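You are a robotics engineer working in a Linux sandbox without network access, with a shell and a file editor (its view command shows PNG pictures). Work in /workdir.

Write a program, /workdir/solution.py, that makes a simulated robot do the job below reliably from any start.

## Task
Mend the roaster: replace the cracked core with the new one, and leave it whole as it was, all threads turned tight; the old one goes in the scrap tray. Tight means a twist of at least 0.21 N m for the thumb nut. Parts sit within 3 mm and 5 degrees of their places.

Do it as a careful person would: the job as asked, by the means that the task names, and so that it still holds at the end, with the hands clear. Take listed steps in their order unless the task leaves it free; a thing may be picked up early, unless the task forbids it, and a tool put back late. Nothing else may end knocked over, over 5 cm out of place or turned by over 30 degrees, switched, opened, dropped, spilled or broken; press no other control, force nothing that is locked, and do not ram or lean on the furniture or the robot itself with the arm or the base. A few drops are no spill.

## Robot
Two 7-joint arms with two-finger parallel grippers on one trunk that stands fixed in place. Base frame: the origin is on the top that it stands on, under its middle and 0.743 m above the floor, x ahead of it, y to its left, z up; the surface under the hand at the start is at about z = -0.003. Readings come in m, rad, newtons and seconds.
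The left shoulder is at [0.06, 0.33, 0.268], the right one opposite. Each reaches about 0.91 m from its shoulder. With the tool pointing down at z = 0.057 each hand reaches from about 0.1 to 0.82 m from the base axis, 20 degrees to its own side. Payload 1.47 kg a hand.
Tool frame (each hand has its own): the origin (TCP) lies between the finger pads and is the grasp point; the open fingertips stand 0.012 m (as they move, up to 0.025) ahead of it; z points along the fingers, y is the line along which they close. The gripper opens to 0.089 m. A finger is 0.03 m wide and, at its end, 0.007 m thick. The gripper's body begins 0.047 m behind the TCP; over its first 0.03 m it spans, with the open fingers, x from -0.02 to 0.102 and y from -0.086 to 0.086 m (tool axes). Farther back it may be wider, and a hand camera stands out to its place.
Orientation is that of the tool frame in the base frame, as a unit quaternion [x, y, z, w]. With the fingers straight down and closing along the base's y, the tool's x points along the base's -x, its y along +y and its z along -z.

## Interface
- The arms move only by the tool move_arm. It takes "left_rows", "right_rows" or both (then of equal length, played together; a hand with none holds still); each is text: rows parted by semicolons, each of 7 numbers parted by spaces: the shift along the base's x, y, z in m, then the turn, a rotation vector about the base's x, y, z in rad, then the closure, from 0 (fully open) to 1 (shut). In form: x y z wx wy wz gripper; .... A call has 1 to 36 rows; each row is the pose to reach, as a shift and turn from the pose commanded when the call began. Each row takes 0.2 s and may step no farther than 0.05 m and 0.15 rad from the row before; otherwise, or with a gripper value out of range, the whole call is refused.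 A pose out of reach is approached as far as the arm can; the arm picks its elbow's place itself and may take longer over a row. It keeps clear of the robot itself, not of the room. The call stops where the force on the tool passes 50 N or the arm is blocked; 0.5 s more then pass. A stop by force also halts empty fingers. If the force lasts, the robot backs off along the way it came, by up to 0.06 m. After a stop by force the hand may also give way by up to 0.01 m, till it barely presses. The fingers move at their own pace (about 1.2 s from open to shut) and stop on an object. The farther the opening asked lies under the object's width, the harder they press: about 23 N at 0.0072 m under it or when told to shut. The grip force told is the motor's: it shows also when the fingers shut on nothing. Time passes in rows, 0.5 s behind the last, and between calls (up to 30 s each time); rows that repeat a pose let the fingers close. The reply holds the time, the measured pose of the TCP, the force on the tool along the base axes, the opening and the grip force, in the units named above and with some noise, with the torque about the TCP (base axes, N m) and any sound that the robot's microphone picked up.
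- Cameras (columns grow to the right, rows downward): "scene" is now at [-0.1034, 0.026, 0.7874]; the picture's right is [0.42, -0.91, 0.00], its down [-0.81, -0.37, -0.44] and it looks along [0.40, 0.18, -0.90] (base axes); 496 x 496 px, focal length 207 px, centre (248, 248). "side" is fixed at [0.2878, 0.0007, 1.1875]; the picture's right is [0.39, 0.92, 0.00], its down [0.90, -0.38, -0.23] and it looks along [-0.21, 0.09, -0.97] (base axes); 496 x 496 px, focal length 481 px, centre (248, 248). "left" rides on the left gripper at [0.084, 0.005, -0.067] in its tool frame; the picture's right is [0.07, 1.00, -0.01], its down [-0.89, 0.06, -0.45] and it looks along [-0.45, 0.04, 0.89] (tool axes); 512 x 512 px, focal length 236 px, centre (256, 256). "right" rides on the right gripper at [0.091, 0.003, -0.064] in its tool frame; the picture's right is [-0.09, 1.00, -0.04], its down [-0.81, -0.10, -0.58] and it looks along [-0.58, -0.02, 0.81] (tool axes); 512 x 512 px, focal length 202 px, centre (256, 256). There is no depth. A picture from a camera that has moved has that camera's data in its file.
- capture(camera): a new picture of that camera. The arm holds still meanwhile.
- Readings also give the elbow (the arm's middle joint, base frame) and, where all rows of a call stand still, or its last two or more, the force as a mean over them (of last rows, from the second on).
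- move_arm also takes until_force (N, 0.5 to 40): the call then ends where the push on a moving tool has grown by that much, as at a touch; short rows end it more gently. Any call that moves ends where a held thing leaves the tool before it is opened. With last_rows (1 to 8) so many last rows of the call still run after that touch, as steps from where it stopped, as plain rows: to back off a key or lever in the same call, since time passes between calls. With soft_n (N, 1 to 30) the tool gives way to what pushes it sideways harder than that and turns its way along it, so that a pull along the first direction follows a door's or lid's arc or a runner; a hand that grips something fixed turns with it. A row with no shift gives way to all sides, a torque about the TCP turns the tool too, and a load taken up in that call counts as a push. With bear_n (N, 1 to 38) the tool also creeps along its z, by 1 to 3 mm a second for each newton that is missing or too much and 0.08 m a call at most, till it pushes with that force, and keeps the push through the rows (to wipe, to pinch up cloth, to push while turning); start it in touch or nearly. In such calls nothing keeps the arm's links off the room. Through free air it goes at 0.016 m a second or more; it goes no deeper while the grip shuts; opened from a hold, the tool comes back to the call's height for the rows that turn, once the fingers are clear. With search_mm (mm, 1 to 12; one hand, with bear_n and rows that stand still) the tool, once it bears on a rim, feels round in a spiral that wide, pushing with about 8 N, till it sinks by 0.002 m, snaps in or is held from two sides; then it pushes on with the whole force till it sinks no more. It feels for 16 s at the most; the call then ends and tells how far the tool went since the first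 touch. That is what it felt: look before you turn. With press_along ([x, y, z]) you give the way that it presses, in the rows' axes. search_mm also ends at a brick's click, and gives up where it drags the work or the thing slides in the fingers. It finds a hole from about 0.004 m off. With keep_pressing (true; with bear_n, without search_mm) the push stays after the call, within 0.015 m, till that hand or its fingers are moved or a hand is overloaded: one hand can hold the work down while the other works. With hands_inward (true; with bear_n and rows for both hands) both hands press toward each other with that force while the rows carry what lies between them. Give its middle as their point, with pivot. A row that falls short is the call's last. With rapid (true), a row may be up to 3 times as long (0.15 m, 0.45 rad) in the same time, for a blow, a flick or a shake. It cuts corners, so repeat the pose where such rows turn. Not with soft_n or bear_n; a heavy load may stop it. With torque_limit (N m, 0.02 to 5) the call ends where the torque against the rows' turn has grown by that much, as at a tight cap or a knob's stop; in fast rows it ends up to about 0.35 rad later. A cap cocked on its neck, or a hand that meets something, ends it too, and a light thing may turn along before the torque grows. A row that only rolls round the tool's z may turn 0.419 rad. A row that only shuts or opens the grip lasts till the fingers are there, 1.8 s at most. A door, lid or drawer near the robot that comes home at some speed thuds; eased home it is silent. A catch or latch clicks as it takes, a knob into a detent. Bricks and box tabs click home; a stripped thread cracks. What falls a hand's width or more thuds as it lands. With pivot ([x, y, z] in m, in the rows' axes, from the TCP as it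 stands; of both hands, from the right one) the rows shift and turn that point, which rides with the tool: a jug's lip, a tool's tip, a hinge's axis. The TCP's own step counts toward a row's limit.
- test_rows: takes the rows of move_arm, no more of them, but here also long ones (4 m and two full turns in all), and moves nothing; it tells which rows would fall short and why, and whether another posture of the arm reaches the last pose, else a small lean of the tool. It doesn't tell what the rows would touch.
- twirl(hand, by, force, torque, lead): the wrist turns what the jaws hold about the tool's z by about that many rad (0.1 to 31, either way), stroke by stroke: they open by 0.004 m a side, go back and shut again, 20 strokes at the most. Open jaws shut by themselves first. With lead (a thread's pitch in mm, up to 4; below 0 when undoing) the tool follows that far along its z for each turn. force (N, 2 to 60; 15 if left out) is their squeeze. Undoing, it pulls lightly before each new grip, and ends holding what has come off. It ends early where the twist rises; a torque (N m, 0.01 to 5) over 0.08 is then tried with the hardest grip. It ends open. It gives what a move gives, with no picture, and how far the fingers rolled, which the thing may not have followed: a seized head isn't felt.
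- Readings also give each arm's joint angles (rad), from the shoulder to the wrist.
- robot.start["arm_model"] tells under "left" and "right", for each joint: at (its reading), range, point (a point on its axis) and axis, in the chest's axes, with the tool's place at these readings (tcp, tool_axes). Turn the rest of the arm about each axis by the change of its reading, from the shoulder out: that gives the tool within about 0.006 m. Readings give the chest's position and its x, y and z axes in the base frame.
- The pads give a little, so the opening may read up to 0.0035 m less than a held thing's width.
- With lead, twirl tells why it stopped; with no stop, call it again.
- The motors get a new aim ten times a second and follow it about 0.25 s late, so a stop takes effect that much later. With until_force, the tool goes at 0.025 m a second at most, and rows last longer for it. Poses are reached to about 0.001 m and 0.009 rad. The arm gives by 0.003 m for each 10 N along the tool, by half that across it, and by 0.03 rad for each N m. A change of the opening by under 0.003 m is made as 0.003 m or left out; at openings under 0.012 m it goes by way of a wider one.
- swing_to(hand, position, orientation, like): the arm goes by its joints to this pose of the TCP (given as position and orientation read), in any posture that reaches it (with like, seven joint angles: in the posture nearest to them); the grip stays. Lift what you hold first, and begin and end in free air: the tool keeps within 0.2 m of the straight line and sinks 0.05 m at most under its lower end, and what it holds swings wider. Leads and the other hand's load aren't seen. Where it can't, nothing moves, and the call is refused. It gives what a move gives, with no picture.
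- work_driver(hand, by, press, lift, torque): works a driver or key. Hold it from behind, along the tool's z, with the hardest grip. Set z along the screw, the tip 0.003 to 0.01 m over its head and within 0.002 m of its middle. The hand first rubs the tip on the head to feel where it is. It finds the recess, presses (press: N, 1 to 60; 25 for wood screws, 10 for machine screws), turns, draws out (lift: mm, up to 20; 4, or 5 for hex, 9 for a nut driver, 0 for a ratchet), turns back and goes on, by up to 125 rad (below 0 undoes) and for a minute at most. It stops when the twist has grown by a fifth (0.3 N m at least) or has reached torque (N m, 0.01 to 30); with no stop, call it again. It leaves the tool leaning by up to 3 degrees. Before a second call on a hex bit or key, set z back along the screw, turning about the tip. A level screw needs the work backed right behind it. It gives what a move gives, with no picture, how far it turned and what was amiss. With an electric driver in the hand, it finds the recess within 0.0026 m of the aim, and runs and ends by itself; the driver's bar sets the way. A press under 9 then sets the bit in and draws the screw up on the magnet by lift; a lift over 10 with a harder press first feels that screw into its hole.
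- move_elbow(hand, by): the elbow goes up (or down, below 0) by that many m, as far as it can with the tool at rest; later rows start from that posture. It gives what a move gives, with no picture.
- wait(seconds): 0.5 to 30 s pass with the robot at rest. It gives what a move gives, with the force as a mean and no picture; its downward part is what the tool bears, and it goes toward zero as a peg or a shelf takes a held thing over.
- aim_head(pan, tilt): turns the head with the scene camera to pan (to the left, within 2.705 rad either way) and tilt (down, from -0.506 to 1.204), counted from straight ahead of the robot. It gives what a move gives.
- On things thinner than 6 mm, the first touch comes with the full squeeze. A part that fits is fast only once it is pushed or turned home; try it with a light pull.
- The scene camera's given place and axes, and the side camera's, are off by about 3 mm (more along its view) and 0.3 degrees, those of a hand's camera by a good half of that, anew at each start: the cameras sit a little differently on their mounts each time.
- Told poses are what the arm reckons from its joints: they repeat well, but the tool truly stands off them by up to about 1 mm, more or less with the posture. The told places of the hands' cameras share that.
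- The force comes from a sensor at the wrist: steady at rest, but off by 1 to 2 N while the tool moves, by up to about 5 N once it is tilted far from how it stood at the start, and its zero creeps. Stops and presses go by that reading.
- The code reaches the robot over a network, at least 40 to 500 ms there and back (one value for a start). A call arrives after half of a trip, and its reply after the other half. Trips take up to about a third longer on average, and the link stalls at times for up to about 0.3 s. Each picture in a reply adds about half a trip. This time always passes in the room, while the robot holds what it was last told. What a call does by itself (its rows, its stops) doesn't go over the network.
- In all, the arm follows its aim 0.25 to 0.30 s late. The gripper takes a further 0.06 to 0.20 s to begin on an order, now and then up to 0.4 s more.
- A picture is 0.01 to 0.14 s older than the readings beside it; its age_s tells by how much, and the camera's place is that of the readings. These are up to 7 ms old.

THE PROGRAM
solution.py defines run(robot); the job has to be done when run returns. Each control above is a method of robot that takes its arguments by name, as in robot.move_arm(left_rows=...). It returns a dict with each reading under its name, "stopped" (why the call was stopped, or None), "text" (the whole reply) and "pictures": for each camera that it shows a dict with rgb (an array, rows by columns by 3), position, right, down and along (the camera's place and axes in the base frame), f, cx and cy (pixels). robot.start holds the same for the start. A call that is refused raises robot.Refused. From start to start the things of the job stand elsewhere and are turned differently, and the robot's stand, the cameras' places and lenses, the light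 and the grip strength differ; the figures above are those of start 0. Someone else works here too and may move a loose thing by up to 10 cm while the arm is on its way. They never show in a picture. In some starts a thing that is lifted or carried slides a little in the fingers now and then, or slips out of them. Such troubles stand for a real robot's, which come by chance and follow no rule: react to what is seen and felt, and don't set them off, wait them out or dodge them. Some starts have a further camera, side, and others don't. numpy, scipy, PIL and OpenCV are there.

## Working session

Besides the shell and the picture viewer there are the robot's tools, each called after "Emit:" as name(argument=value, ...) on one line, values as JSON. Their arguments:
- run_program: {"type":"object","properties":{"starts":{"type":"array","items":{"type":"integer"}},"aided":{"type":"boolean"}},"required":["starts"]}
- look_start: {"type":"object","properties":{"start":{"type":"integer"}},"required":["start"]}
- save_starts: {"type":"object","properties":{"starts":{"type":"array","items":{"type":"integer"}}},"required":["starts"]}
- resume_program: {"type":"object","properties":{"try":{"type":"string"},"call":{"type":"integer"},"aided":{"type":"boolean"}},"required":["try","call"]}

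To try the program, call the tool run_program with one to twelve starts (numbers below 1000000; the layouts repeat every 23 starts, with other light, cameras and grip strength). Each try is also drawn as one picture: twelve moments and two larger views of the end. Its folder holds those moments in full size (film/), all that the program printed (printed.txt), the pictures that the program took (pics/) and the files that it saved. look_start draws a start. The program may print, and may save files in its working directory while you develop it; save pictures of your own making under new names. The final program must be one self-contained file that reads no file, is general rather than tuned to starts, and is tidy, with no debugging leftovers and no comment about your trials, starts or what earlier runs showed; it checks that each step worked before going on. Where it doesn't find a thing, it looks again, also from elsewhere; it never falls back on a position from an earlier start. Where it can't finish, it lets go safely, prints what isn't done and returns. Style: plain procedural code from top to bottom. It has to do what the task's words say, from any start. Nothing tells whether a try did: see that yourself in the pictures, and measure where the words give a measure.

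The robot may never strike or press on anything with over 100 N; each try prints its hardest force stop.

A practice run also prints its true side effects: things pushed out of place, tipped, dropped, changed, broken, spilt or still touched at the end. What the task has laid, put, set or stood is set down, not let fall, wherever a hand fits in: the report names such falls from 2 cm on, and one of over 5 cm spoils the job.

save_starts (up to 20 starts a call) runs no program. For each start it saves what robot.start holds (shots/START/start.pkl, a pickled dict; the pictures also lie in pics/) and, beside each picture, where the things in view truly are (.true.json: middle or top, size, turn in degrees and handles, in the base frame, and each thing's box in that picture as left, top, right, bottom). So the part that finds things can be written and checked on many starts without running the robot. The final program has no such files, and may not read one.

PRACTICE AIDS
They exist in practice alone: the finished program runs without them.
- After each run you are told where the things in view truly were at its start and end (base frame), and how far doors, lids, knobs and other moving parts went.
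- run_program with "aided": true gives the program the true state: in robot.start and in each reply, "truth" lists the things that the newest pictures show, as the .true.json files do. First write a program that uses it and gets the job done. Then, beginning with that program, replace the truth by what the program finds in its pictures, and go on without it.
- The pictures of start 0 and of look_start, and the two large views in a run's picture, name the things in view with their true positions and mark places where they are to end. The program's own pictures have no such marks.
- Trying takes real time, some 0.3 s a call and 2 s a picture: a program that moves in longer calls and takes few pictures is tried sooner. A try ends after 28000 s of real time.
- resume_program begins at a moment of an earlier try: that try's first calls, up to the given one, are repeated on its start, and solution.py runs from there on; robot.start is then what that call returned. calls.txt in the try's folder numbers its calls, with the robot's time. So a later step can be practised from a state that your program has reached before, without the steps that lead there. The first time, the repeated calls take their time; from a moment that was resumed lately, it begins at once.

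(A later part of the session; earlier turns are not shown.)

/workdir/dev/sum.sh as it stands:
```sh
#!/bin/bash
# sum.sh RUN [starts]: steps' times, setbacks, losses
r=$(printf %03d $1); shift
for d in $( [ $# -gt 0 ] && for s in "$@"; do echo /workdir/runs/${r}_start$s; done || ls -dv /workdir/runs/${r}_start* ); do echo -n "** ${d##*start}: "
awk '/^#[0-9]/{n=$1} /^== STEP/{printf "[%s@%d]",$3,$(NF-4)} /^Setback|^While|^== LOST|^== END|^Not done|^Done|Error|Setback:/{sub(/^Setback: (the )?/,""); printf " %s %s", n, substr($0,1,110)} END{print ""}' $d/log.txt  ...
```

Emit:
run_program(starts=[1,0,4,6,8,9], aided=true)

```text
start 1: the program ran to its end; ended at 1043 s after 646 calls; force stops 0; side effects: none; picture: runs/036_start1/film.png
truly, at the start (base frame, m): roaster base middle [0.039, 0.17, 0.079], turned 88.0 degrees; new core middle [0.091, -0.233, 0.051], turned 100.0 degrees; roaster jacket middle [0.034, 0.17, 0.097], turned 88.0 degrees; clamp yoke middle [0.034, 0.17, 0.149], turned 88.0 degrees; roaster lid middle [0.034, 0.17, 0.184], turned 88.0 degrees; thumb nut middle [0.032, 0.101, 0.162], turned 88.0 degrees; thumb nut middle [0.036, 0.239, 0.162], turned 88.0 degrees; scrap tray top [0.032, 0.492, -0.003], turned 96.0 degrees
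truly, at the end (base frame, m): roaster base middle [0.04, 0.17, 0.079], turned 88.0 degrees; new core middle [0.091, -0.233, 0.051], turned 100.0 degrees; roaster jacket middle [-0.23, 0.54, 0.069], turned 17.0 degrees; clamp yoke middle [-0.006, -0.15, -0.002], turned -135.0 degrees; roaster lid middle [0.19, 0.207, 0.01], turned 43.0 degrees; thumb nut middle [0.145, 0.049, 0.0], turned 180.0 degrees; cracked core middle [-0.106, 0.34, 0.051], turned 110.0 degrees; scrap tray top [0.032, 0.492, -0.003], turned 96.0 degrees; scrap tray middle [0.032, 0.492, 0.008], turned 96.0 degrees; leaflet middle [-0.229, 0.099, 0.129], turned 100.0 degrees

start 0: the program ran to its end; ended at 1158 s after 719 calls; force stops 0; side effects: none; picture: runs/036_start0/film.png
truly, at the start (base frame, m): roaster base middle [0.147, 0.15, 0.088], turned -96.0 degrees; new core middle [0.096, 0.563, 0.059], turned -75.0 degrees; roaster jacket middle [0.153, 0.15, 0.108], turned -96.0 degrees; clamp yoke middle [0.153, 0.15, 0.162], turned -96.0 degrees; roaster lid middle [0.153, 0.15, 0.199], turned -96.0 degrees; thumb nut middle [0.16, 0.222, 0.176], turned -96.0 degrees; thumb nut middle [0.145, 0.077, 0.176], turned -96.0 degrees; scrap tray top [0.058, -0.176, 0.001], turned -108.0 degrees; wire basket middle [0.533, 0.542, 0.053], turned -100.0 degrees
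truly, at the end (base frame, m): roaster base middle [0.146, 0.15, 0.088], turned -95.0 degrees; new core middle [0.152, 0.15, 0.088], turned -75.0 degrees; roaster jacket middle [0.152, 0.149, 0.108], turned -118.0 degrees; clamp yoke middle [0.152, 0.149, 0.162], turned -95.0 degrees; roaster lid middle [0.152, 0.15, 0.199], turned -28.0 degrees; thumb nut middle [0.159, 0.222, 0.176], turned -92.0 degrees; thumb nut middle [0.145, 0.077, 0.175], turned -92.0 degrees; cracked core middle [0.067, -0.171, 0.063], turned 89.0 degrees; scrap tray top [0.058, -0.176, 0.001], turned -108.0 degrees; scrap tray middle [0.058, -0.176, 0.012], turned -108.0 degrees

start 4: the program ran to its end; ended at 884 s after 637 calls; force stops 0; side effects: none; picture: runs/036_start4/film.png
truly, at the start (base frame, m): roaster base middle [0.176, -0.102, 0.086], turned -81.0 degrees; new core middle [0.105, 0.211, 0.056], turned -91.0 degrees; roaster jacket middle [0.182, -0.101, 0.106], turned -81.0 degrees; clamp yoke middle [0.182, -0.101, 0.162], turned -81.0 degrees; roaster lid middle [0.182, -0.101, 0.199], turned -81.0 degrees; thumb nut middle [0.17, -0.027, 0.176], turned -81.0 degrees; thumb nut middle [0.193, -0.174, 0.176], turned -81.0 degrees; leaflet middle [0.463, -0.097, 0.129], turned -92.0 degrees
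truly, at the end (base frame, m): roaster base middle [0.176, -0.102, 0.086], turned -81.0 degrees; new core middle [0.182, -0.101, 0.087], turned 31.0 degrees; roaster jacket middle [0.181, -0.1, 0.106], turned 170.0 degrees; clamp yoke middle [0.181, -0.101, 0.162], turned -82.0 degrees; roaster lid middle [0.182, -0.101, 0.199], turned -148.0 degrees; thumb nut middle [0.17, -0.027, 0.176], turned 97.0 degrees; thumb nut middle [0.193, -0.175, 0.176], turned -110.0 degrees; cracked core middle [0.135, -0.517, 0.061], turned -142.0 degrees; scrap tray top [0.153, -0.509, -0.002], turned -103.0 degrees; scrap tray middle [0.153, -0.509, 0.009], turned -103.0 degrees; wire basket middle [0.463, 0.334, 0.049], turned -53.0 degrees

start 6: the program ran to its end; ended at 488 s after 249 calls; force stops 0; side effects: none; picture: runs/036_start6/film.png
truly, at the start (base frame, m): roaster base middle [0.189, 0.13, 0.079], turned -83.0 degrees; new core middle [0.179, 0.522, 0.051], turned -91.0 degrees; roaster jacket middle [0.195, 0.131, 0.098], turned -83.0 degrees; clamp yoke middle [0.195, 0.131, 0.151], turned -83.0 degrees; roaster lid middle [0.195, 0.131, 0.186], turned -83.0 degrees; thumb nut middle [0.186, 0.201, 0.163], turned -83.0 degrees; thumb nut middle [0.204, 0.061, 0.163], turned -83.0 degrees; scrap tray top [0.178, -0.165, -0.005], turned -98.0 degrees; leaflet middle [0.51, 0.136, 0.125], turned -102.0 degrees; wire basket middle [0.545, 0.638, 0.047], turned -89.0 degrees
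truly, at the end (base frame, m): roaster base middle [0.189, 0.13, 0.079], turned -82.0 degrees; new core middle [0.179, 0.522, 0.051], turned -91.0 degrees; roaster jacket middle [0.26, 0.326, 0.069], turned -150.0 degrees; clamp yoke middle [0.406, -0.205, -0.003], turned -90.0 degrees; roaster lid middle [0.375, 0.42, 0.009], turned -60.0 degrees; thumb nut middle [0.335, 0.225, -0.001], turned -122.0 degrees; thumb nut middle [0.291, -0.015, -0.001], turned 128.0 degrees; cracked core middle [0.171, -0.16, 0.055], turned -84.0 degrees; scrap tray top [0.178, -0.165, -0.005], turned -98.0 degrees; scrap tray middle [0.178, -0.165, 0.006], turned -98.0 degrees

start 8: the program ran to its end; ended at 327 s after 198 calls; force stops 0; side effects: spare hood is still touched; picture: runs/036_start8/film.png
truly, at the start (base frame, m): roaster base middle [0.173, 0.16, 0.082], turned -99.0 degrees; new core middle [0.273, 0.468, 0.054], turned -72.0 degrees; roaster jacket middle [0.179, 0.159, 0.101], turned -99.0 degrees; clamp yoke middle [0.179, 0.159, 0.155], turned -99.0 degrees; roaster lid middle [0.179, 0.159, 0.191], turned -99.0 degrees; thumb nut middle [0.19, 0.23, 0.168], turned -99.0 degrees; thumb nut middle [0.168, 0.089, 0.168], turned -99.0 degrees; scrap tray top [0.134, -0.18, -0.003], turned -117.0 degrees; leaflet middle [0.39, 0.016, 0.126], turned -100.0 degrees; wire basket middle [0.611, 0.508, 0.057], turned -86.0 degrees
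truly, at the end (base frame, m): roaster base middle [0.173, 0.16, 0.082], turned -99.0 degrees; new core middle [0.273, 0.468, 0.054], turned -72.0 degrees; roaster jacket middle [0.179, 0.159, 0.343], turned -99.0 degrees; clamp yoke middle [0.356, -0.335, -0.001], turned 45.0 degrees; roaster lid middle [0.386, 0.401, 0.011], turned -54.0 degrees; thumb nut middle [0.345, 0.305, 0.001], turned 166.0 degrees; thumb nut middle [0.2, -0.03, 0.001], turned 44.0 degrees; cracked core middle [0.179, 0.159, 0.083], turned -99.0 degrees; scrap tray top [0.134, -0.18, -0.003], turned -117.0 degrees; leaflet middle [0.39, 0.016, 0.126], turned -100.0 degrees; scrap tray middle [0.134, -0.18, 0.009], turned -117.0 degrees

start 9: the program ran to its end; ended at 935 s after 599 calls; force stops 0; side effects: none; picture: runs/036_start9/film.png
truly, at the start (base frame, m): roaster base middle [0.15, -0.15, 0.087], turned -73.0 degrees; new core middle [0.042, 0.188, 0.058], turned -93.0 degrees; roaster jacket middle [0.156, -0.148, 0.107], turned -73.0 degrees; clamp yoke middle [0.156, -0.148, 0.162], turned -73.0 degrees; roaster lid middle [0.156, -0.148, 0.198], turned -73.0 degrees; thumb nut middle [0.134, -0.078, 0.175], turned -73.0 degrees; thumb nut middle [0.178, -0.218, 0.175], turned -73.0 degrees; scrap tray top [0.235, -0.477, 0.0], turned -96.0 degrees; leaflet middle [0.443, -0.205, 0.13], turned -89.0 degrees; scrap tray middle [0.235, -0.477, 0.012], turned -96.0 degrees
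truly, at the end (base frame, m): roaster base middle [0.15, -0.15, 0.087], turned -73.0 degrees; new core middle [0.156, -0.149, 0.087], turned 178.0 degrees; roaster jacket middle [0.155, -0.149, 0.107], turned -73.0 degrees; clamp yoke middle [0.155, -0.148, 0.162], turned -73.0 degrees; roaster lid middle [0.155, -0.149, 0.198], turned -164.0 degrees; thumb nut middle [0.134, -0.079, 0.175], turned -100.0 degrees; thumb nut middle [0.177, -0.219, 0.175], turned 99.0 degrees; cracked core middle [0.241, -0.481, 0.062], turned 173.0 degrees; scrap tray top [0.235, -0.477, 0.0], turned -96.0 degrees; scrap tray middle [0.235, -0.477, 0.012], turned -96.0 degrees; leaflet middle [0.443, -0.205, 0.13], turned -89.0 degrees
```

```bash
cd /workdir && W=1800 dev/sum.sh 36
```

```text
** 0: [0@25][1@207][2@324][3@354][4@391][5@427][6@468][7@513][8@555][9@603][10@635][11@803] #485 left arm was stopped in row 5 (left hand): the held thing left the tool; the commanded pose is now the measure #485 == LOST second nut [0.229,0.005,0.07] [([0.158, 0.223, 0.176], 0), ([0.229, 0.005, 0.005], 0)][12@945][13@998][14@1073][15@1120] #719 Done: the roaster is mended. #719 == END t 1158.0
** 1: [0@32][1@150] #97 right arm falls short. #97 right arm finds no clear route to the second nut. #98 right arm falls short. #309 right arm falls short.[2@494][3@524][4@561][5@600] #405 right arm finds no clear route with the cracked core. #405 right arm finds no clear route with the cracked core. #406 right arm finds no clear route with the cracked core. #406 right arm finds no clear route with the cracked core. #406 right arm finds no clear route with the cracked core. #638 Not done: put the cracked core in the scrap tray; fit the new core; fit the jacket; fit the yoke; fit the lid; #638 == END t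 1043.1
** 4: [0@11][1@126][2@230][3@256][4@284][5@315][6@348][7@431] #283 == LOST jacket [0.27,0.279,-0.006] [([0.24, 0.368, 0.076], 0)][8@470][9@504][10@532][11@633][12@724][13@770][14@828][15@853] #637 Done: the roaster is mended. #637 == END t 884.4
** 6: [0@52][1@175][2@318][3@352][4@393][5@446][6@483] #248 no hand can get at the new core. #248 no hand can get at the new core. #248 no hand can get at the new core. #248 no hand can get at the new core. #248 no hand can get at the new core. #248 no hand can get at the new core. #248 no hand can get at the new core. #248 no hand can get at the new core. #249 Not done: fit the new core; fit the jacket; fit the yoke; fit the lid; fit the first nut; fit the second nut;  #249 == END t 488.3
** 8: [0@12][1@134][2@242][3@269][4@301] #196 there is no place to put the jacket. #196 there is no place to put the jacket. #196 there is no place to put the jacket. #196 there is no place to put the jacket. #196 there is no place to put the jacket. #196 there is no place to put the jacket. #196 there is no place to put the jacket. #196 there is no place to put the jacket. #196 there is no place to put the jacket. #196 there is no place to put the jacket. #196 there is no place to put the jacket. #196 there is no place to put the jacket. #196 there is no place to put the jacket. #196 there is no place to put the jacket. #196 there is no place to put the jacket. #196 there is no place to put the jacket. #198 Not done: take the jacket off; put the cracked core in the scrap tray; fit the new core; fit the jacket; fit t #198 == END t 327.4
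** 9: [0@13][1@130][2@232][3@269][4@297] #185 left arm finds no clear route with the jacket.[5@342][6@377][7@427][8@479][9@516][10@546][11@651][12@744][13@794][14@857][15@891] #599 Done: the roaster is mended. #599 == END t 935.0
```

```bash
cd /workdir && cat src/10_model.py src/20_motion.py
```

```text
"""Mend the roaster: strip it, scrap the cracked core, fit the new one, rebuild it."""

import cv2
import numpy as np
from scipy import ndimage
from scipy.sparse.csgraph import dijkstra
from scipy.spatial.distance import cdist
from scipy.spatial.transform import Rotation

STATE = {}   # the robot, the table and the roaster's measures
ARMS = {}    # for each hand: its aim, readings, camera and load
THINGS = {}  # for each part of the roaster: where it is
SHAPES = {}  # for each other thing in the room: the blocks that stand for it


# ---------------------------------------------------------------- geometry

UP = np.array([0.0, 0.0, 1.0])


def about(vector):
    """The rotation matrix of a rotation vector."""
    return Rotation.from_rotvec(vector).as_matrix()


def turn_between(first, second):
    """The rotation vector that takes the first axes to the second."""
    return Rotation.from_matrix(second @ np.swapaxes(first, -1, -2)).as_rotvec()


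def pointing_down(yaw, lean=0.0):
    """Tool axes with the fingers down and the camera toward yaw.

    A lean tips the hand about its closing line, the wrist toward the camera.
    """
    return about(UP * yaw) @ about([0.0, lean, 0.0]) @ np.diag([1.0, -1.0, -1.0])


def heading(angle):
    return np.array([np.cos(angle), np.sin(angle), 0.0])


def bearing(vector):
    return np.arctan2(vector[1], vector[0])


def wrapped(angle, period=2 * np.pi):
    return (angle + period / 2) % period - period / 2


def at_height(point, z):
    return np.array([point[0], point[1], z])


def apart(first, second):
    """The level distance between two points."""
    return np.hypot(first[0] - second[0], first[1] - second[1])


# --------------------------------------------------------------- arm model

SIDE = {"left": 1.0, "right": -1.0}
OTHER = {"left": "right", "right": "left"}
FULL_GAP = 0.0887
FLANGE_TO_TCP = 0.1498
JOINT_STEPS = np.array([[0, 0, 0], [0, 0, 0], [0, 0, 0.293], [0.0525, 0, 0],
                        [-0.0775, 0, 0.3425], [0, 0, 0], [-0.076, 0, 0.097]])
JOINT_WEIGHTS = np.array([1.0, 1.2, 0.8, 0.8, 0.4, 0.4, 0.3])
# Balls (link, x, y, z, radius) round the right arm; the left is its mirror image.
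LINK_BALLS = np.array([
    [0, 0, 0, -0.24, 0.064], [0, -0.06, 0, -0.235, 0.03], [0, 0, 0, -0.18, 0.054],
    [0, 0, 0, -0.12, 0.05], [1, 0, 0, -0.06, 0.051], [1, 0, 0, 0, 0.053],
    [2, 0, 0.04, 0, 0.053], [2, 0, 0.072, 0, 0.055], [2, 0, 0.075, 0.06, 0.05],
    [2, 0, 0.07, 0.115, 0.052], [2, 0, 0.03, 0.115, 0.05], [2, 0, 0, 0.105, 0.048],
    [2, 0, 0, 0.16, 0.047], [3, 0, 0, -0.085, 0.047], [3, 0.01, 0.01, -0.04, 0.048],
    [3, 0.0525, 0.025, 0, 0.052], [3, 0.0525, -0.02, 0, 0.048], [4, 0, -0.063, 0, 0.053],
    [4, -0.038, -0.063, 0.042, 0.048], [4, -0.0775, -0.063, 0.085, 0.051],
    [4, -0.0775, 0, 0.09, 0.046], [4, -0.0775, 0, 0.145, 0.044], [5, 0, 0, -0.145, 0.044],
    [5, 0, -0.025, -0.105, 0.038], [5, 0, -0.062, -0.055, 0.034], [5, 0, -0.05, 0, 0.048],
    [6, 0, 0.015, 0, 0.048], [6, -0.04, 0.01, 0.012, 0.044], [6, -0.076, 0, 0.015, 0.045],
    [6, -0.076, 0, 0.065, 0.04]])
# Where the balls of each section begin; the hand's follow the links'.
UPPER_ARM, FOREARM, WRIST, BERTH, BODY, FINGERS = 6, 14, 23, 30, 38, 45
SELF_MARGIN, SWING_MARGIN = 0.008, 0.02
MAST_BALLS = np.array([[-0.01 - 0.145 * t, 0, 0.13 + 0.55 * t, 0.022]
                       for t in np.linspace(0, 1, 18)] + [[-0.135, 0, 0.8, 0.08]])


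def chain(hand, joints):
    """Axes and origins of the eight links and the tool, for rows of joint angles."""
    joints = np.atleast_2d(joints)
    axes = np.empty((len(joints), 9, 3, 3))
    origins = np.empty((len(joints), 9, 3))
    axes[:, 0], origins[:, 0] = np.eye(3), ARMS[hand]["shoulder"]
    for i in range(7):
        origins[:, i + 1] = origins[:, i] + axes[:, i] @ JOINT_STEPS[i]
        a, b, sign = (2, 0, 1.0) if i % 2 else (0, 1, -SIDE[hand])
        cos, sin = np.cos(joints[:, i, None]), np.sin(sign * joints[:, i, None])
        axes[:, i + 1] = axes[:, i]
        axes[:, i + 1, :, a] = cos * axes[:, i, :, a] + sin * axes[:, i, :, b]
        axes[:, i + 1, :, b] = cos * axes[:, i, :, b] - sin * axes[:, i, :, a]
    axes[:, 8] = axes[:, 7] * [-1, -1, 1]
    origins[:, 8] = origins[:, 7] + FLANGE_TO_TCP * axes[:, 7, :, 2]
    return axes, origins


def solve_joints(hand, joints, position, tool, steps):
    """Bring each row of joint angles to a pose by the least motion; also gives the miss."""
    joints = np.atleast_2d(joints)
    for step in range(steps + 1):
        axes, origins = chain(hand, joints)
        miss = np.c_[position - origins[:, 8], turn_between(axes[:, 8], tool)]
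        if step == steps:
            break
        spins = -SIDE[hand] * axes[:, 1:8, :, 2]
        spins[:, 1::2] = axes[:, 2:8:2, :, 1]
        effects = np.concatenate([np.cross(spins, origins[:, 8:] - origins[:, 1:8]), spins], 2)
        normal = effects.transpose(0, 2, 1) @ effects + 1e-4 * np.eye(6)
        change = (effects @ np.linalg.solve(normal, miss[..., None]))[..., 0]
        change /= np.maximum(1.0, 2.0 * np.abs(change).max(1, keepdims=True))
        joints = np.clip(joints + change, *ARMS[hand]["range"])
    return joints, np.linalg.norm(miss, axis=1)


def levelled(hand, joints):
    """Much the same postures, with the fingers down and the upper arm not quite upright."""
    joints = np.array(joints)
    joints[:, 1] = np.copysign(np.maximum(np.abs(joints[:, 1]), 0.09), joints[:, 1])
    down = -chain(hand, joints)[0][:, 4, 2]
    joints[:, 4] = -SIDE[hand] * np.arctan2(down[:, 1], down[:, 0])
    joints[:, 5] = np.arccos(np.clip(down[:, 2], -1, 1))
    return joints


def is_easy(joints):
    """Which postures are well away from the wrist's singularity and from a flipped shoulder."""
    return ((np.abs(joints[..., 2]) < 1.8) & (np.abs(joints[..., 4]) < 1.4)
            & (np.abs(joints[..., 5] - 1.15) < 0.9))


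def random_postures(hand, count):
    low = [-2.95, -1.6, -1.8, 0.9, 0, 0, -2.9]
    high = [2.95, 1.3, 1.8, 3.05, 0, 0, 2.9]
    postures = levelled(hand, STATE["dice"].uniform(low, high, (count, 7)))
    return postures[is_easy(postures)]


def tip_reach(gap):
    """How far the fingertips stand ahead of the TCP at an opening."""
    return np.sqrt(0.055 ** 2 - (gap / 2 - 0.0089) ** 2) - 0.030


def finger_balls(gap):
    """Balls round both sides of the gripper, from its body to the corners of the fingertips."""
    y, z = gap / 2, tip_reach(gap)
    side = np.array([[0, 0.024, -0.088, 0.034], [0, y / 2 + 0.043, -0.07, 0.022],
                     [0, y + 0.002, z - 0.03, 0.015], [0, y + 0.02, z - 0.06, 0.018],
                     [0.009, y + 0.003, z - 0.006, 0.006], [-0.009, y + 0.003, z - 0.006, 0.006]])
    return np.c_[side, side * [1, -1, 1, 1]].reshape(-1, 4)


def hand_balls(hand, gap):
    """Balls (x, y, z, radius) round the hand, in tool axes.

    The first eight are the berth that the robot keeps from itself, which is
    that of open fingers; then come the camera and the body, and last the fingers.
    """
    camera = ARMS[hand]["eye"] + [0.004, 0.0, -0.008]
    return np.vstack([[0, 0, -0.09, 0.066], [*camera, 0.035], finger_balls(FULL_GAP)[6:] + [0, 0, 0, 0.002],
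                      [*camera, 0.02], [0.065, 0, -0.095, 0.016], [0, 0, -0.128, 0.042], finger_balls(gap)])


def arm_balls(hand, joints=None, outfit=None):
    """Centres and radii of the balls round an arm; the outfit is its hand and load."""
    joints = ARMS[hand]["joints"] if joints is None else joints
    outfit = outfit_of(hand) if outfit is None else outfit
    balls = np.vstack([LINK_BALLS * [1, 1, -SIDE[hand], 1, 1],
                       np.c_[np.full(len(outfit), 8), outfit]])
    links = balls[:, 0].astype(int)
    axes, origins = chain(hand, joints)
    centres = origins[:, links] + np.einsum("nkij,kj->nki", axes[:, links], balls[:, 1:4])
    return centres, balls[:, 4]


def outfit_of(hand):
    balls = [hand_balls(hand, ARMS[hand]["gap"])]
    for name in parts_that_are(hand):
        load = STATE["scale"] * np.array(kind_of(name)["balls"])
        balls.append(np.c_[THINGS[name]["place"] + load[:, :3] @ THINGS[name]["axes"].T, load[:, 3]])
    return np.vstack(balls)


def block(centre, top, radius=0.0, length=0.0, width=0.0, yaw=0.0, foot=-1.0):
    """An upright box, grown by a radius; with no length or width it is a cylinder."""
    return [centre[0], centre[1], yaw, length / 2, width / 2, radius, foot, top]


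def block_distances(points, blocks):
    """The distance from each point to each block."""
    x, y, yaw, half_length, half_width, radius, foot, top = np.array(blocks, np.float32).T
    points = points.astype(np.float32)[..., None]
    dx, dy, z = points[..., 0, :] - x, points[..., 1, :] - y, points[..., 2, :]
    along = np.abs(dx * np.cos(yaw) + dy * np.sin(yaw)) - half_length
    across = np.abs(dy * np.cos(yaw) - dx * np.sin(yaw)) - half_width
    level = corner_distance(along, across) - radius
    return corner_distance(level, np.maximum(foot - z, z - top))


def corner_distance(first, second):
    outside = np.sqrt(np.maximum(first, 0) ** 2 + np.maximum(second, 0) ** 2)
    return outside + np.minimum(np.maximum(first, second), 0)


def ball_distances(centres, radii, others, other_radii):
    """For each posture, the least gap between its balls and some other balls."""
    gaps = (cdist(centres.reshape(-1, 3), others) - other_radii).min(1)
    return (gaps.reshape(centres.shape[:2]) - radii).min(1)


def obstacles(skip=()):
    """The blocks in the room, but for those that skip holds or names."""
    standing = {name: thing["blocks"] for name, thing in THINGS.items() if thing["where"] not in ARMS}
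    return [b for name, blocks in {**SHAPES, **standing}.items() if name not in skip
            for b in blocks if b not in skip]


def slack(hand, joints, outfit, skip=(), alone=False):
    """For each posture, the room to spare beyond the safety margins, in m.

    The fingers and their load may touch the things named in skip; alone
    leaves out the moving links of the other arm.
    """
    joints = np.atleast_2d(joints)
    centres, radii = arm_balls(hand, joints, outfit)
    gaps = []
    for part, left_out, margin in ((slice(UPPER_ARM, BERTH), (), 0.01), (slice(BODY, FINGERS), (), 0.003),
                                   (slice(FINGERS, None), skip, 0.003)):
        nearest = np.minimum(block_distances(centres[:, part], obstacles(left_out)).min(2),
                             clutter_distances(centres[:, part]))
        gaps.append((nearest - radii[part]).min(1) - margin)
    others, other_radii = arm_balls(OTHER[hand])
    fixed = np.vstack([np.c_[others[0], other_radii][:UPPER_ARM if alone else None], MAST_BALLS])
    gaps.append(ball_distances(centres[:, UPPER_ARM:], radii[UPPER_ARM:], fixed[:, :3], fixed[:, 3])
                - SELF_MARGIN)
    own = np.linalg.norm(centres[:, WRIST:, None] - centres[:, None, :FOREARM], axis=3)
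    gaps.append((own - radii[WRIST:, None] - radii[:FOREARM]).min((1, 2)) - SELF_MARGIN)
    low, high = ARMS[hand]["range"]
    gaps.append(0.15 * (np.minimum(joints - low, high - joints).min(1) - 0.08))
    return np.min(gaps, axis=0)


# ------------------------------------------------------------------ motion

class Setback(Exception):
    """A step did not work out."""


def take_in(reply):
    """Keep the readings of a reply."""
    for hand, arm in ARMS.items():
        if hand + "_position" in reply:
            arm.update(position=np.array(reply[hand + "_position"]),
                       tool=Rotation.from_quat(reply[hand + "_orientation"]).as_matrix(),
                       joints=np.array(reply[hand + "_joint angles"]),
                       gap=reply[hand + "_finger_gap"], squeeze=reply[hand + "_grip_force"],
                       force=np.array(reply.get(hand + "_mean force", reply[hand + "_wrist_force"])),
                       moment=np.array(reply[hand + "_moment"]))
    return reply


def call(control, **arguments):
    try:
        return take_in(getattr(STATE["robot"], control)(**arguments))
    except STATE["robot"].Refused as refusal:
        raise Setback(f"{control} was refused: {refusal}") from None


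def grips(hand):
    """Whether the opening and the squeeze are those of a hold on what the hand went for."""
    arm = ARMS[hand]
    return arm["squeeze"] > 8 and abs(arm["gap"] - arm["width"]) < 0.006


def checked(hand, reply):
    """A reply, provided that it tells of no stop but one asked for and of no lost load."""
    if reply["stopped"] and "asked" not in reply["stopped"]:
        raise Setback(f"the {hand} arm was {reply['stopped']}")
    for name in parts_that_are(hand):
        if not grips(hand):
            raise Setback(f"the {name} has left the {hand} hand")
    return reply


def note_aim(hand, position, tool):
    """Keep the pose that rows start from: the one last asked for, unless the arm did not get there."""
    arm = ARMS[hand]
    there = (np.linalg.norm(position - arm["position"]) < 0.004
             and np.linalg.norm(turn_between(tool, arm["tool"])) < 0.025)
    arm["aim"], arm["aimed tool"] = (position, tool) if there else (arm["position"], arm["tool"])
    return there


def closure_for(gap):
    return float(np.clip(1 - gap / FULL_GAP, 0, 1))


def play(hand, rows, **options):
    """Run rows of shift, turn and closure with one hand."""
    arm, last = ARMS[hand], np.array(rows[-1])
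    text = "; ".join(" ".join(f"{value:.5f}" for value in row) for row in rows)
    reply = call("move_arm", **{hand + "_rows": text}, **options)
    arm["closure"], shift = last[6], last[:3]
    if not reply["stopped"]:
        there = note_aim(hand, arm["aim"] + shift, about(last[3:6]) @ arm["aimed tool"])
        if not there and "out of reach" in reply["text"]:
            raise Setback(f"the {hand} arm falls short")
    elif "row's line" in reply["stopped"]:
        done = (arm["position"] - arm["aim"]) @ shift / (shift @ shift + 1e-12)
        note_aim(hand, arm["aim"] + done * shift, arm["aimed tool"])
    else:
        note_aim(hand, arm["position"], arm["tool"])
    return checked(hand, reply)


def move(hand, position=None, tool=None, gap=None, step=0.04, rest=0, **options):
    """Go straight to a pose; rest is the number of still rows at the end."""
    arm = ARMS[hand]
    shift = np.zeros(3) if position is None else position - arm["aim"]
    turn = np.zeros(3) if tool is None else turn_between(arm["aimed tool"], tool)
    closure = arm["closure"] if gap is None else closure_for(gap)
    count = max(np.linalg.norm(shift) / step, np.linalg.norm(turn) / 0.14)
    count = int(np.clip(np.ceil(count), 1, 36 - rest))
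    shares = np.r_[np.arange(1, count + 1) / count, np.ones(rest)]
    return play(hand, [[*(shift * s), *(turn * s), closure] for s in shares], **options)


def rise(hand, distance, step=0.02, **options):
    return move(hand, ARMS[hand]["aim"] + UP * distance, step=step, **options)


def lower(hand, distance, step=0.0015):
    """Go down by a distance at most; True where something is felt, twice over, on the way."""
    bottom = ARMS[hand]["position"][2] - distance
    for _ in range(3):
        height = ARMS[hand]["aim"][2]
        if not rise(hand, bottom - height, step, until_force=3.0)["stopped"]:
            return False
        if ARMS[hand]["position"][2] > height - 0.001:
            break
    return True


def seed_postures(hand, positions, tools):
    """For each pose, a random posture that nearly reaches it."""
    pool = random_postures(hand, 6000)
    axes, origins = chain(hand, pool)
    have, want = origins[:, 8] - ARMS[hand]["shoulder"], positions - ARMS[hand]["shoulder"]
    misfit = cdist(np.c_[np.hypot(*want.T[:2]), want[:, 2]], np.c_[np.hypot(*have.T[:2]), have[:, 2]])
    nearest = np.argpartition(misfit, 60, axis=1)
    pick = nearest[np.arange(len(want)), STATE["dice"].integers(60, size=len(want))]
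    swivel = bearing(want.T) - bearing(have[pick].T)
    roll = bearing(tools[:, :, 0].T) - bearing(axes[pick, 8, :, 0].T) - swivel
    seeds = pool[pick]
    seeds[:, 0] = wrapped(seeds[:, 0] - SIDE[hand] * swivel)
    seeds[:, 6] = wrapped(seeds[:, 6] + SIDE[hand] * roll)
    return seeds


def follow(hand, joints, positions, tools):
    """The postures that rows pass through, from each start along its list of poses."""
    sweep, worst = [], 0.0
    for k in range(positions.shape[1]):
        before = max(k - 1, 0)
        shift = positions[:, k] - positions[:, before]
        turn = turn_between(tools[:, before], tools[:, k])
        count = int(max(np.abs(shift).max() / 0.045, np.abs(turn).max() / 0.35)) + 1
        for share in np.arange(1, count + 1) / count:
            joints, miss = solve_joints(hand, joints, positions[:, before] + share * shift,
                                        about(share * turn) @ tools[:, before], 3 if k else 7)
            sweep.append(joints)
            worst = np.maximum(worst, miss)
    return np.stack(sweep, 1), worst < 0.002


def joint_distance(first, second):
    return np.linalg.norm(np.subtract(second, first) * JOINT_WEIGHTS, axis=-1)


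def best_plan(hand, ways, outfit, skip=(), costs=0.0, ample=0.025, tries=400):
    """The best of several ways (lists of poses), with a posture that keeps it clear.

    Gives None where none is clear.
    """
    index = np.resize(np.arange(len(ways)), max(tries, 4 * len(ways)))
    positions = np.array([[pose[0] for pose in way] for way in ways])[index]
    tools = np.array([[pose[1] for pose in way] for way in ways])[index]
    seeds = seed_postures(hand, positions[:, 0], tools[:, 0])
    seeds[:len(ways)] = ARMS[hand]["joints"]
    sweeps, reached = follow(hand, seeds, positions, tools)
    room = np.where(reached & is_easy(sweeps[:, 0]), ample, -1.0)
    for k in range(sweeps.shape[1]):
        open_ = np.flatnonzero(room > 0)
        if len(open_) == 0:
            return None
        room[open_] = np.minimum(room[open_], slack(hand, sweeps[open_, k], outfit, skip, alone=True))
    journey = joint_distance(ARMS[hand]["joints"], sweeps[:, 0])
    writhing = np.abs(np.diff(sweeps[:, :, :6], axis=1)).max(2).sum(1)
    twisting = (sweeps[:, 0, [2, 4]] ** 2).sum(1) + 2 * (np.abs(sweeps[:, 0, 1]) < 0.07)
    failures = (joint_distance(np.reshape(ARMS[hand]["dead ends"], (-1, 1, 7)), sweeps[:, 0]) < 0.8).sum(0)
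    score = (room - 0.003 * journey - 0.002 * writhing - 0.001 * twisting - 0.02 * failures
             - np.broadcast_to(costs, len(ways))[index])
    best = np.where(room > 0, score, -np.inf).argmax()
    if room[best] <= 0:
        return None
    return {"hand": hand, "index": index[best], "way": ways[index[best]], "sweep": sweeps[best],
            "room": room[best], "score": score[best], "failures": failures[best],
            "outfit": outfit, "skip": skip}


def path_through(stops):
    """Postures close together along the swings from each stop to the next."""
    return np.vstack([np.linspace(first, second, int(joint_distance(first, second) / 0.035) + 3)
                      for first, second in zip(stops, stops[1:])])


def is_gentle(hand, first, second):
    """Whether a swing keeps the tool near its straight line, and a load upright."""
    axes, origins = chain(hand, np.linspace(first, second, 9))
    tcp, lean = origins[:, 8], np.arccos(np.clip(-axes[:, 8, 2, 2], -1, 1))
    return (tcp[:, 2].min() > min(tcp[0, 2], tcp[-1, 2]) - 0.035
            and cdist(tcp, np.linspace(tcp[0], tcp[-1], 12)).min(1).max() < 0.15
            and lean.max() < max(lean[0], lean[-1]) + (0.15 if parts_that_are(hand) else 0.4))


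def legs(hand, first, second):
    """The stops of the fewest gentle swings from one posture to another, or None."""
    for count in range(1, 5):
        stops = np.linspace(first, second, count + 1)
        stops[1:-1] = levelled(hand, stops[1:-1])
        if is_easy(stops[1:-1]).all() and all(is_gentle(hand, *ends) for ends in zip(stops, stops[1:])):
            return stops
    return None


def swing_is_clear(hand, first, second, outfit, alone):
    """Whether the way from one posture to another keeps its distance from everything."""
    stops = legs(hand, first, second)
    if stops is None:
        return False
    path = path_through(stops)
    steps = np.arange(len(path))
    for some in (np.r_[steps[::5], -1], steps):
        room = slack(hand, path[some], outfit, alone=alone)
        eased = np.minimum(room[0] + 0.002 * steps, room[-1] + 0.002 * steps[::-1]) - 0.004
        wanted = np.clip(min(room[0], room[-1]) - 0.002, 0.008, SWING_MARGIN)
        if (room < np.minimum(eased, wanted)[some]).any():
            return False
    return True


def grow(hand, tree, target, allowed):
    """Add a step toward a posture to a tree of routes; gives the new route, if any."""
    route = tree[joint_distance([route[-1] for route in tree], target).argmin()]
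    distance = joint_distance(route[-1], target)
    if distance > 0.7:
        target = levelled(hand, [route[-1] + (target - route[-1]) * 0.55 / distance])[0]
    if allowed(route[-1], target):
        tree.append(route + [target])
        return tree[-1]
    return None


def find_route(hand, goal, alone, patience=1200):
    """The stops on the way to a posture: by way of lifts, or else by two random trees that meet."""
    outfit, dice, ends = outfit_of(hand), STATE["dice"], np.array([ARMS[hand]["joints"], goal])
    least = np.clip(slack(hand, ends, outfit, alone=alone).min(), 0.008, SWING_MARGIN)

    def clear(first, second):
        return swing_is_clear(hand, first, second, outfit, alone)

    def allowed(first, second):
        return (is_easy(second) and slack(hand, second, outfit, alone=alone)[0] >= least
                and clear(first, second))

    axes, origins = chain(hand, ends)
    lifts = np.outer([0.04, 0.08, 0.13, 0.19, 0.26], UP)
    trees = [[[end]] + [[end, up] for up in solve_joints(hand, [end] * 5, tcp + lifts, tool, 6)[0]
                        if allowed(end, up)]
             for end, tcp, tool in zip(ends, origins[:, 8], axes[:, 8])]
    pairs = sorted(((out, back[::-1]) for out in trees[0] for back in trees[1]),
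                   key=lambda pair: route_length(pair[0] + pair[1]))
    routes = next(([out + home] for out, home in pairs if clear(out[-1], home[0])), [])
    for turn in range(0 if routes else patience):
        own, other = trees[turn % 2], trees[1 - turn % 2]
        target = own[dice.integers(len(own))][-1] + dice.uniform(0.15, 0.9) * dice.normal(size=7)
        out = back = grow(hand, own, levelled(hand, [target])[0], allowed)
        for _ in range(12):
            back = back and grow(hand, other, out[-1], allowed)
            if back and back[-1] is out[-1]:
                routes.append(shortened((out + back[-2::-1])[::1 - 2 * (turn % 2)], clear))
                break
        if routes and len(routes) + turn / 100 > 6:
            break
    if not routes:
        return None
    best = min(routes, key=route_length)
    return [ends[0]] + [stop for pair in zip(best, best[1:]) for stop in legs(hand, *pair)[1:]]


def shortened(stops, clear):
    """A route without the stops that can be passed by."""
    route, here = [stops[0]], 0
    while here < len(stops) - 1:
        here = next(k for k in range(len(stops) - 1, here, -1)
                    if k == here + 1 or clear(stops[here], stops[k]))
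        route.append(stops[here])
    return route


def route_length(stops):
    return (0.3 + joint_distance(stops[:-1], stops[1:])).sum()


def swing(hand, first, second):
    """Swing from one posture to another, but go by rows where the robot finds that too near to itself."""
    axes, origins = chain(hand, second)
    position, tool = origins[0, 8], axes[0, 8]
    try:
        reply = call("swing_to", hand=hand, position=position.round(5).tolist(), like=second.round(4).tolist(),
                     orientation=Rotation.from_matrix(tool).as_quat().round(6).tolist())
    except Setback:
        if joint_distance(first, second) < 0.15:
            move(hand, position, tool, step=0.02)
        else:
            swing(hand, first, (first + second) / 2)
            swing(hand, (first + second) / 2, second)
    else:
        note_aim(hand, position, tool)
        checked(hand, reply)


def swing_along(hand, stops):
    """Swing through some postures; False where the arm strays from them."""
    for joints in stops:
        swing(hand, ARMS[hand]["joints"], joints)
        if np.abs(ARMS[hand]["joints"] - joints).max() > 0.14:
            return False
    return True


def make_way(hand, postures, outfit):
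    """Take the other arm out of the space that this one needs; False where it is still in it."""
    other = OTHER[hand]
    centres, radii = arm_balls(hand, postures, outfit)
    needed = (centres[:, UPPER_ARM:].reshape(-1, 3), np.tile(radii[UPPER_ARM:], len(postures)))

    def distances(joints):
        own, own_radii = arm_balls(other, joints)
        return np.concatenate([ball_distances(own[k:k + 40, UPPER_ARM:], own_radii[UPPER_ARM:], *needed)
                               for k in range(0, len(own), 40)])

    now = ARMS[other]["joints"]
    present = distances(now)[0]
    if present > 0.045:
        return True
    near = levelled(other, now + STATE["dice"].normal(size=(400, 7)) * 0.5)
    rests = np.vstack([near[is_easy(near)], random_postures(other, 800)])
    rests[:, 6] = np.clip(now[6], -2.7, 2.7)
    room = slack(other, rests, outfit_of(other))
    usable = (room > 0.004) & (chain(other, rests)[1][:, 8, 2] > 0.22)
    rests, room = rests[usable], room[usable]
    gaps = distances(np.vstack([rests, now]))[:-1]
    score = (np.minimum(gaps, 0.07) + 0.2 * np.minimum(gaps, 0.15) + np.minimum(room, 0.025)
             - 0.012 * joint_distance(now, rests))
    score[gaps < present + 0.008] = -np.inf
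    for patience in (100, 100, 300, 300, 1200):
        if score.max(initial=-np.inf) == -np.inf:
            break
        rest = rests[score.argmax()]
        route = find_route(other, rest, False, patience)
        if route and swing_along(other, route[1:]):
            break
        score -= 0.03 * (joint_distance(rests, rest) < 0.8) * (route is None)
    return distances(ARMS[other]["joints"])[0] >= SELF_MARGIN


def travel(plan):
    """Swing to the beginning of a plan, with the other arm out of the way; False where there is no route."""
    hand, sweep = plan["hand"], plan["sweep"]
    outfit = np.vstack([outfit_of(hand), plan["outfit"]])
    STATE["plan"] = plan
    for _ in range(6):
        route = find_route(hand, sweep[0], alone=True)
        if route and not make_way(hand, np.vstack([path_through(route)[::4], sweep]), outfit):
            route = make_way(hand, sweep, outfit) and find_route(hand, sweep[0], alone=False)
        if not route:
            break
        if swing_along(hand, route[1:]) or still_clear(plan):
            return True
    give_up_plan()
    return False


def give_up_plan():
    """Note that the latest plan has failed, so that another is chosen next."""
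    plan = STATE.pop("plan", None)
    if plan:
        ARMS[plan["hand"]]["dead ends"].append(plan["sweep"][0])


def still_clear(plan):
    """Whether the hand is at a plan's beginning, in a posture that serves as well."""
    hand = plan["hand"]
    positions, tools = (np.array([part]) for part in zip(*plan["way"]))
    if np.linalg.norm(positions[0, 0] - ARMS[hand]["position"]) > 0.005:
        return False
    sweeps, reached = follow(hand, ARMS[hand]["joints"], positions, tools)
    room = slack(hand, sweeps[0], plan["outfit"], plan["skip"]).min()
    return reached[0] and room > plan["room"] / 2
```

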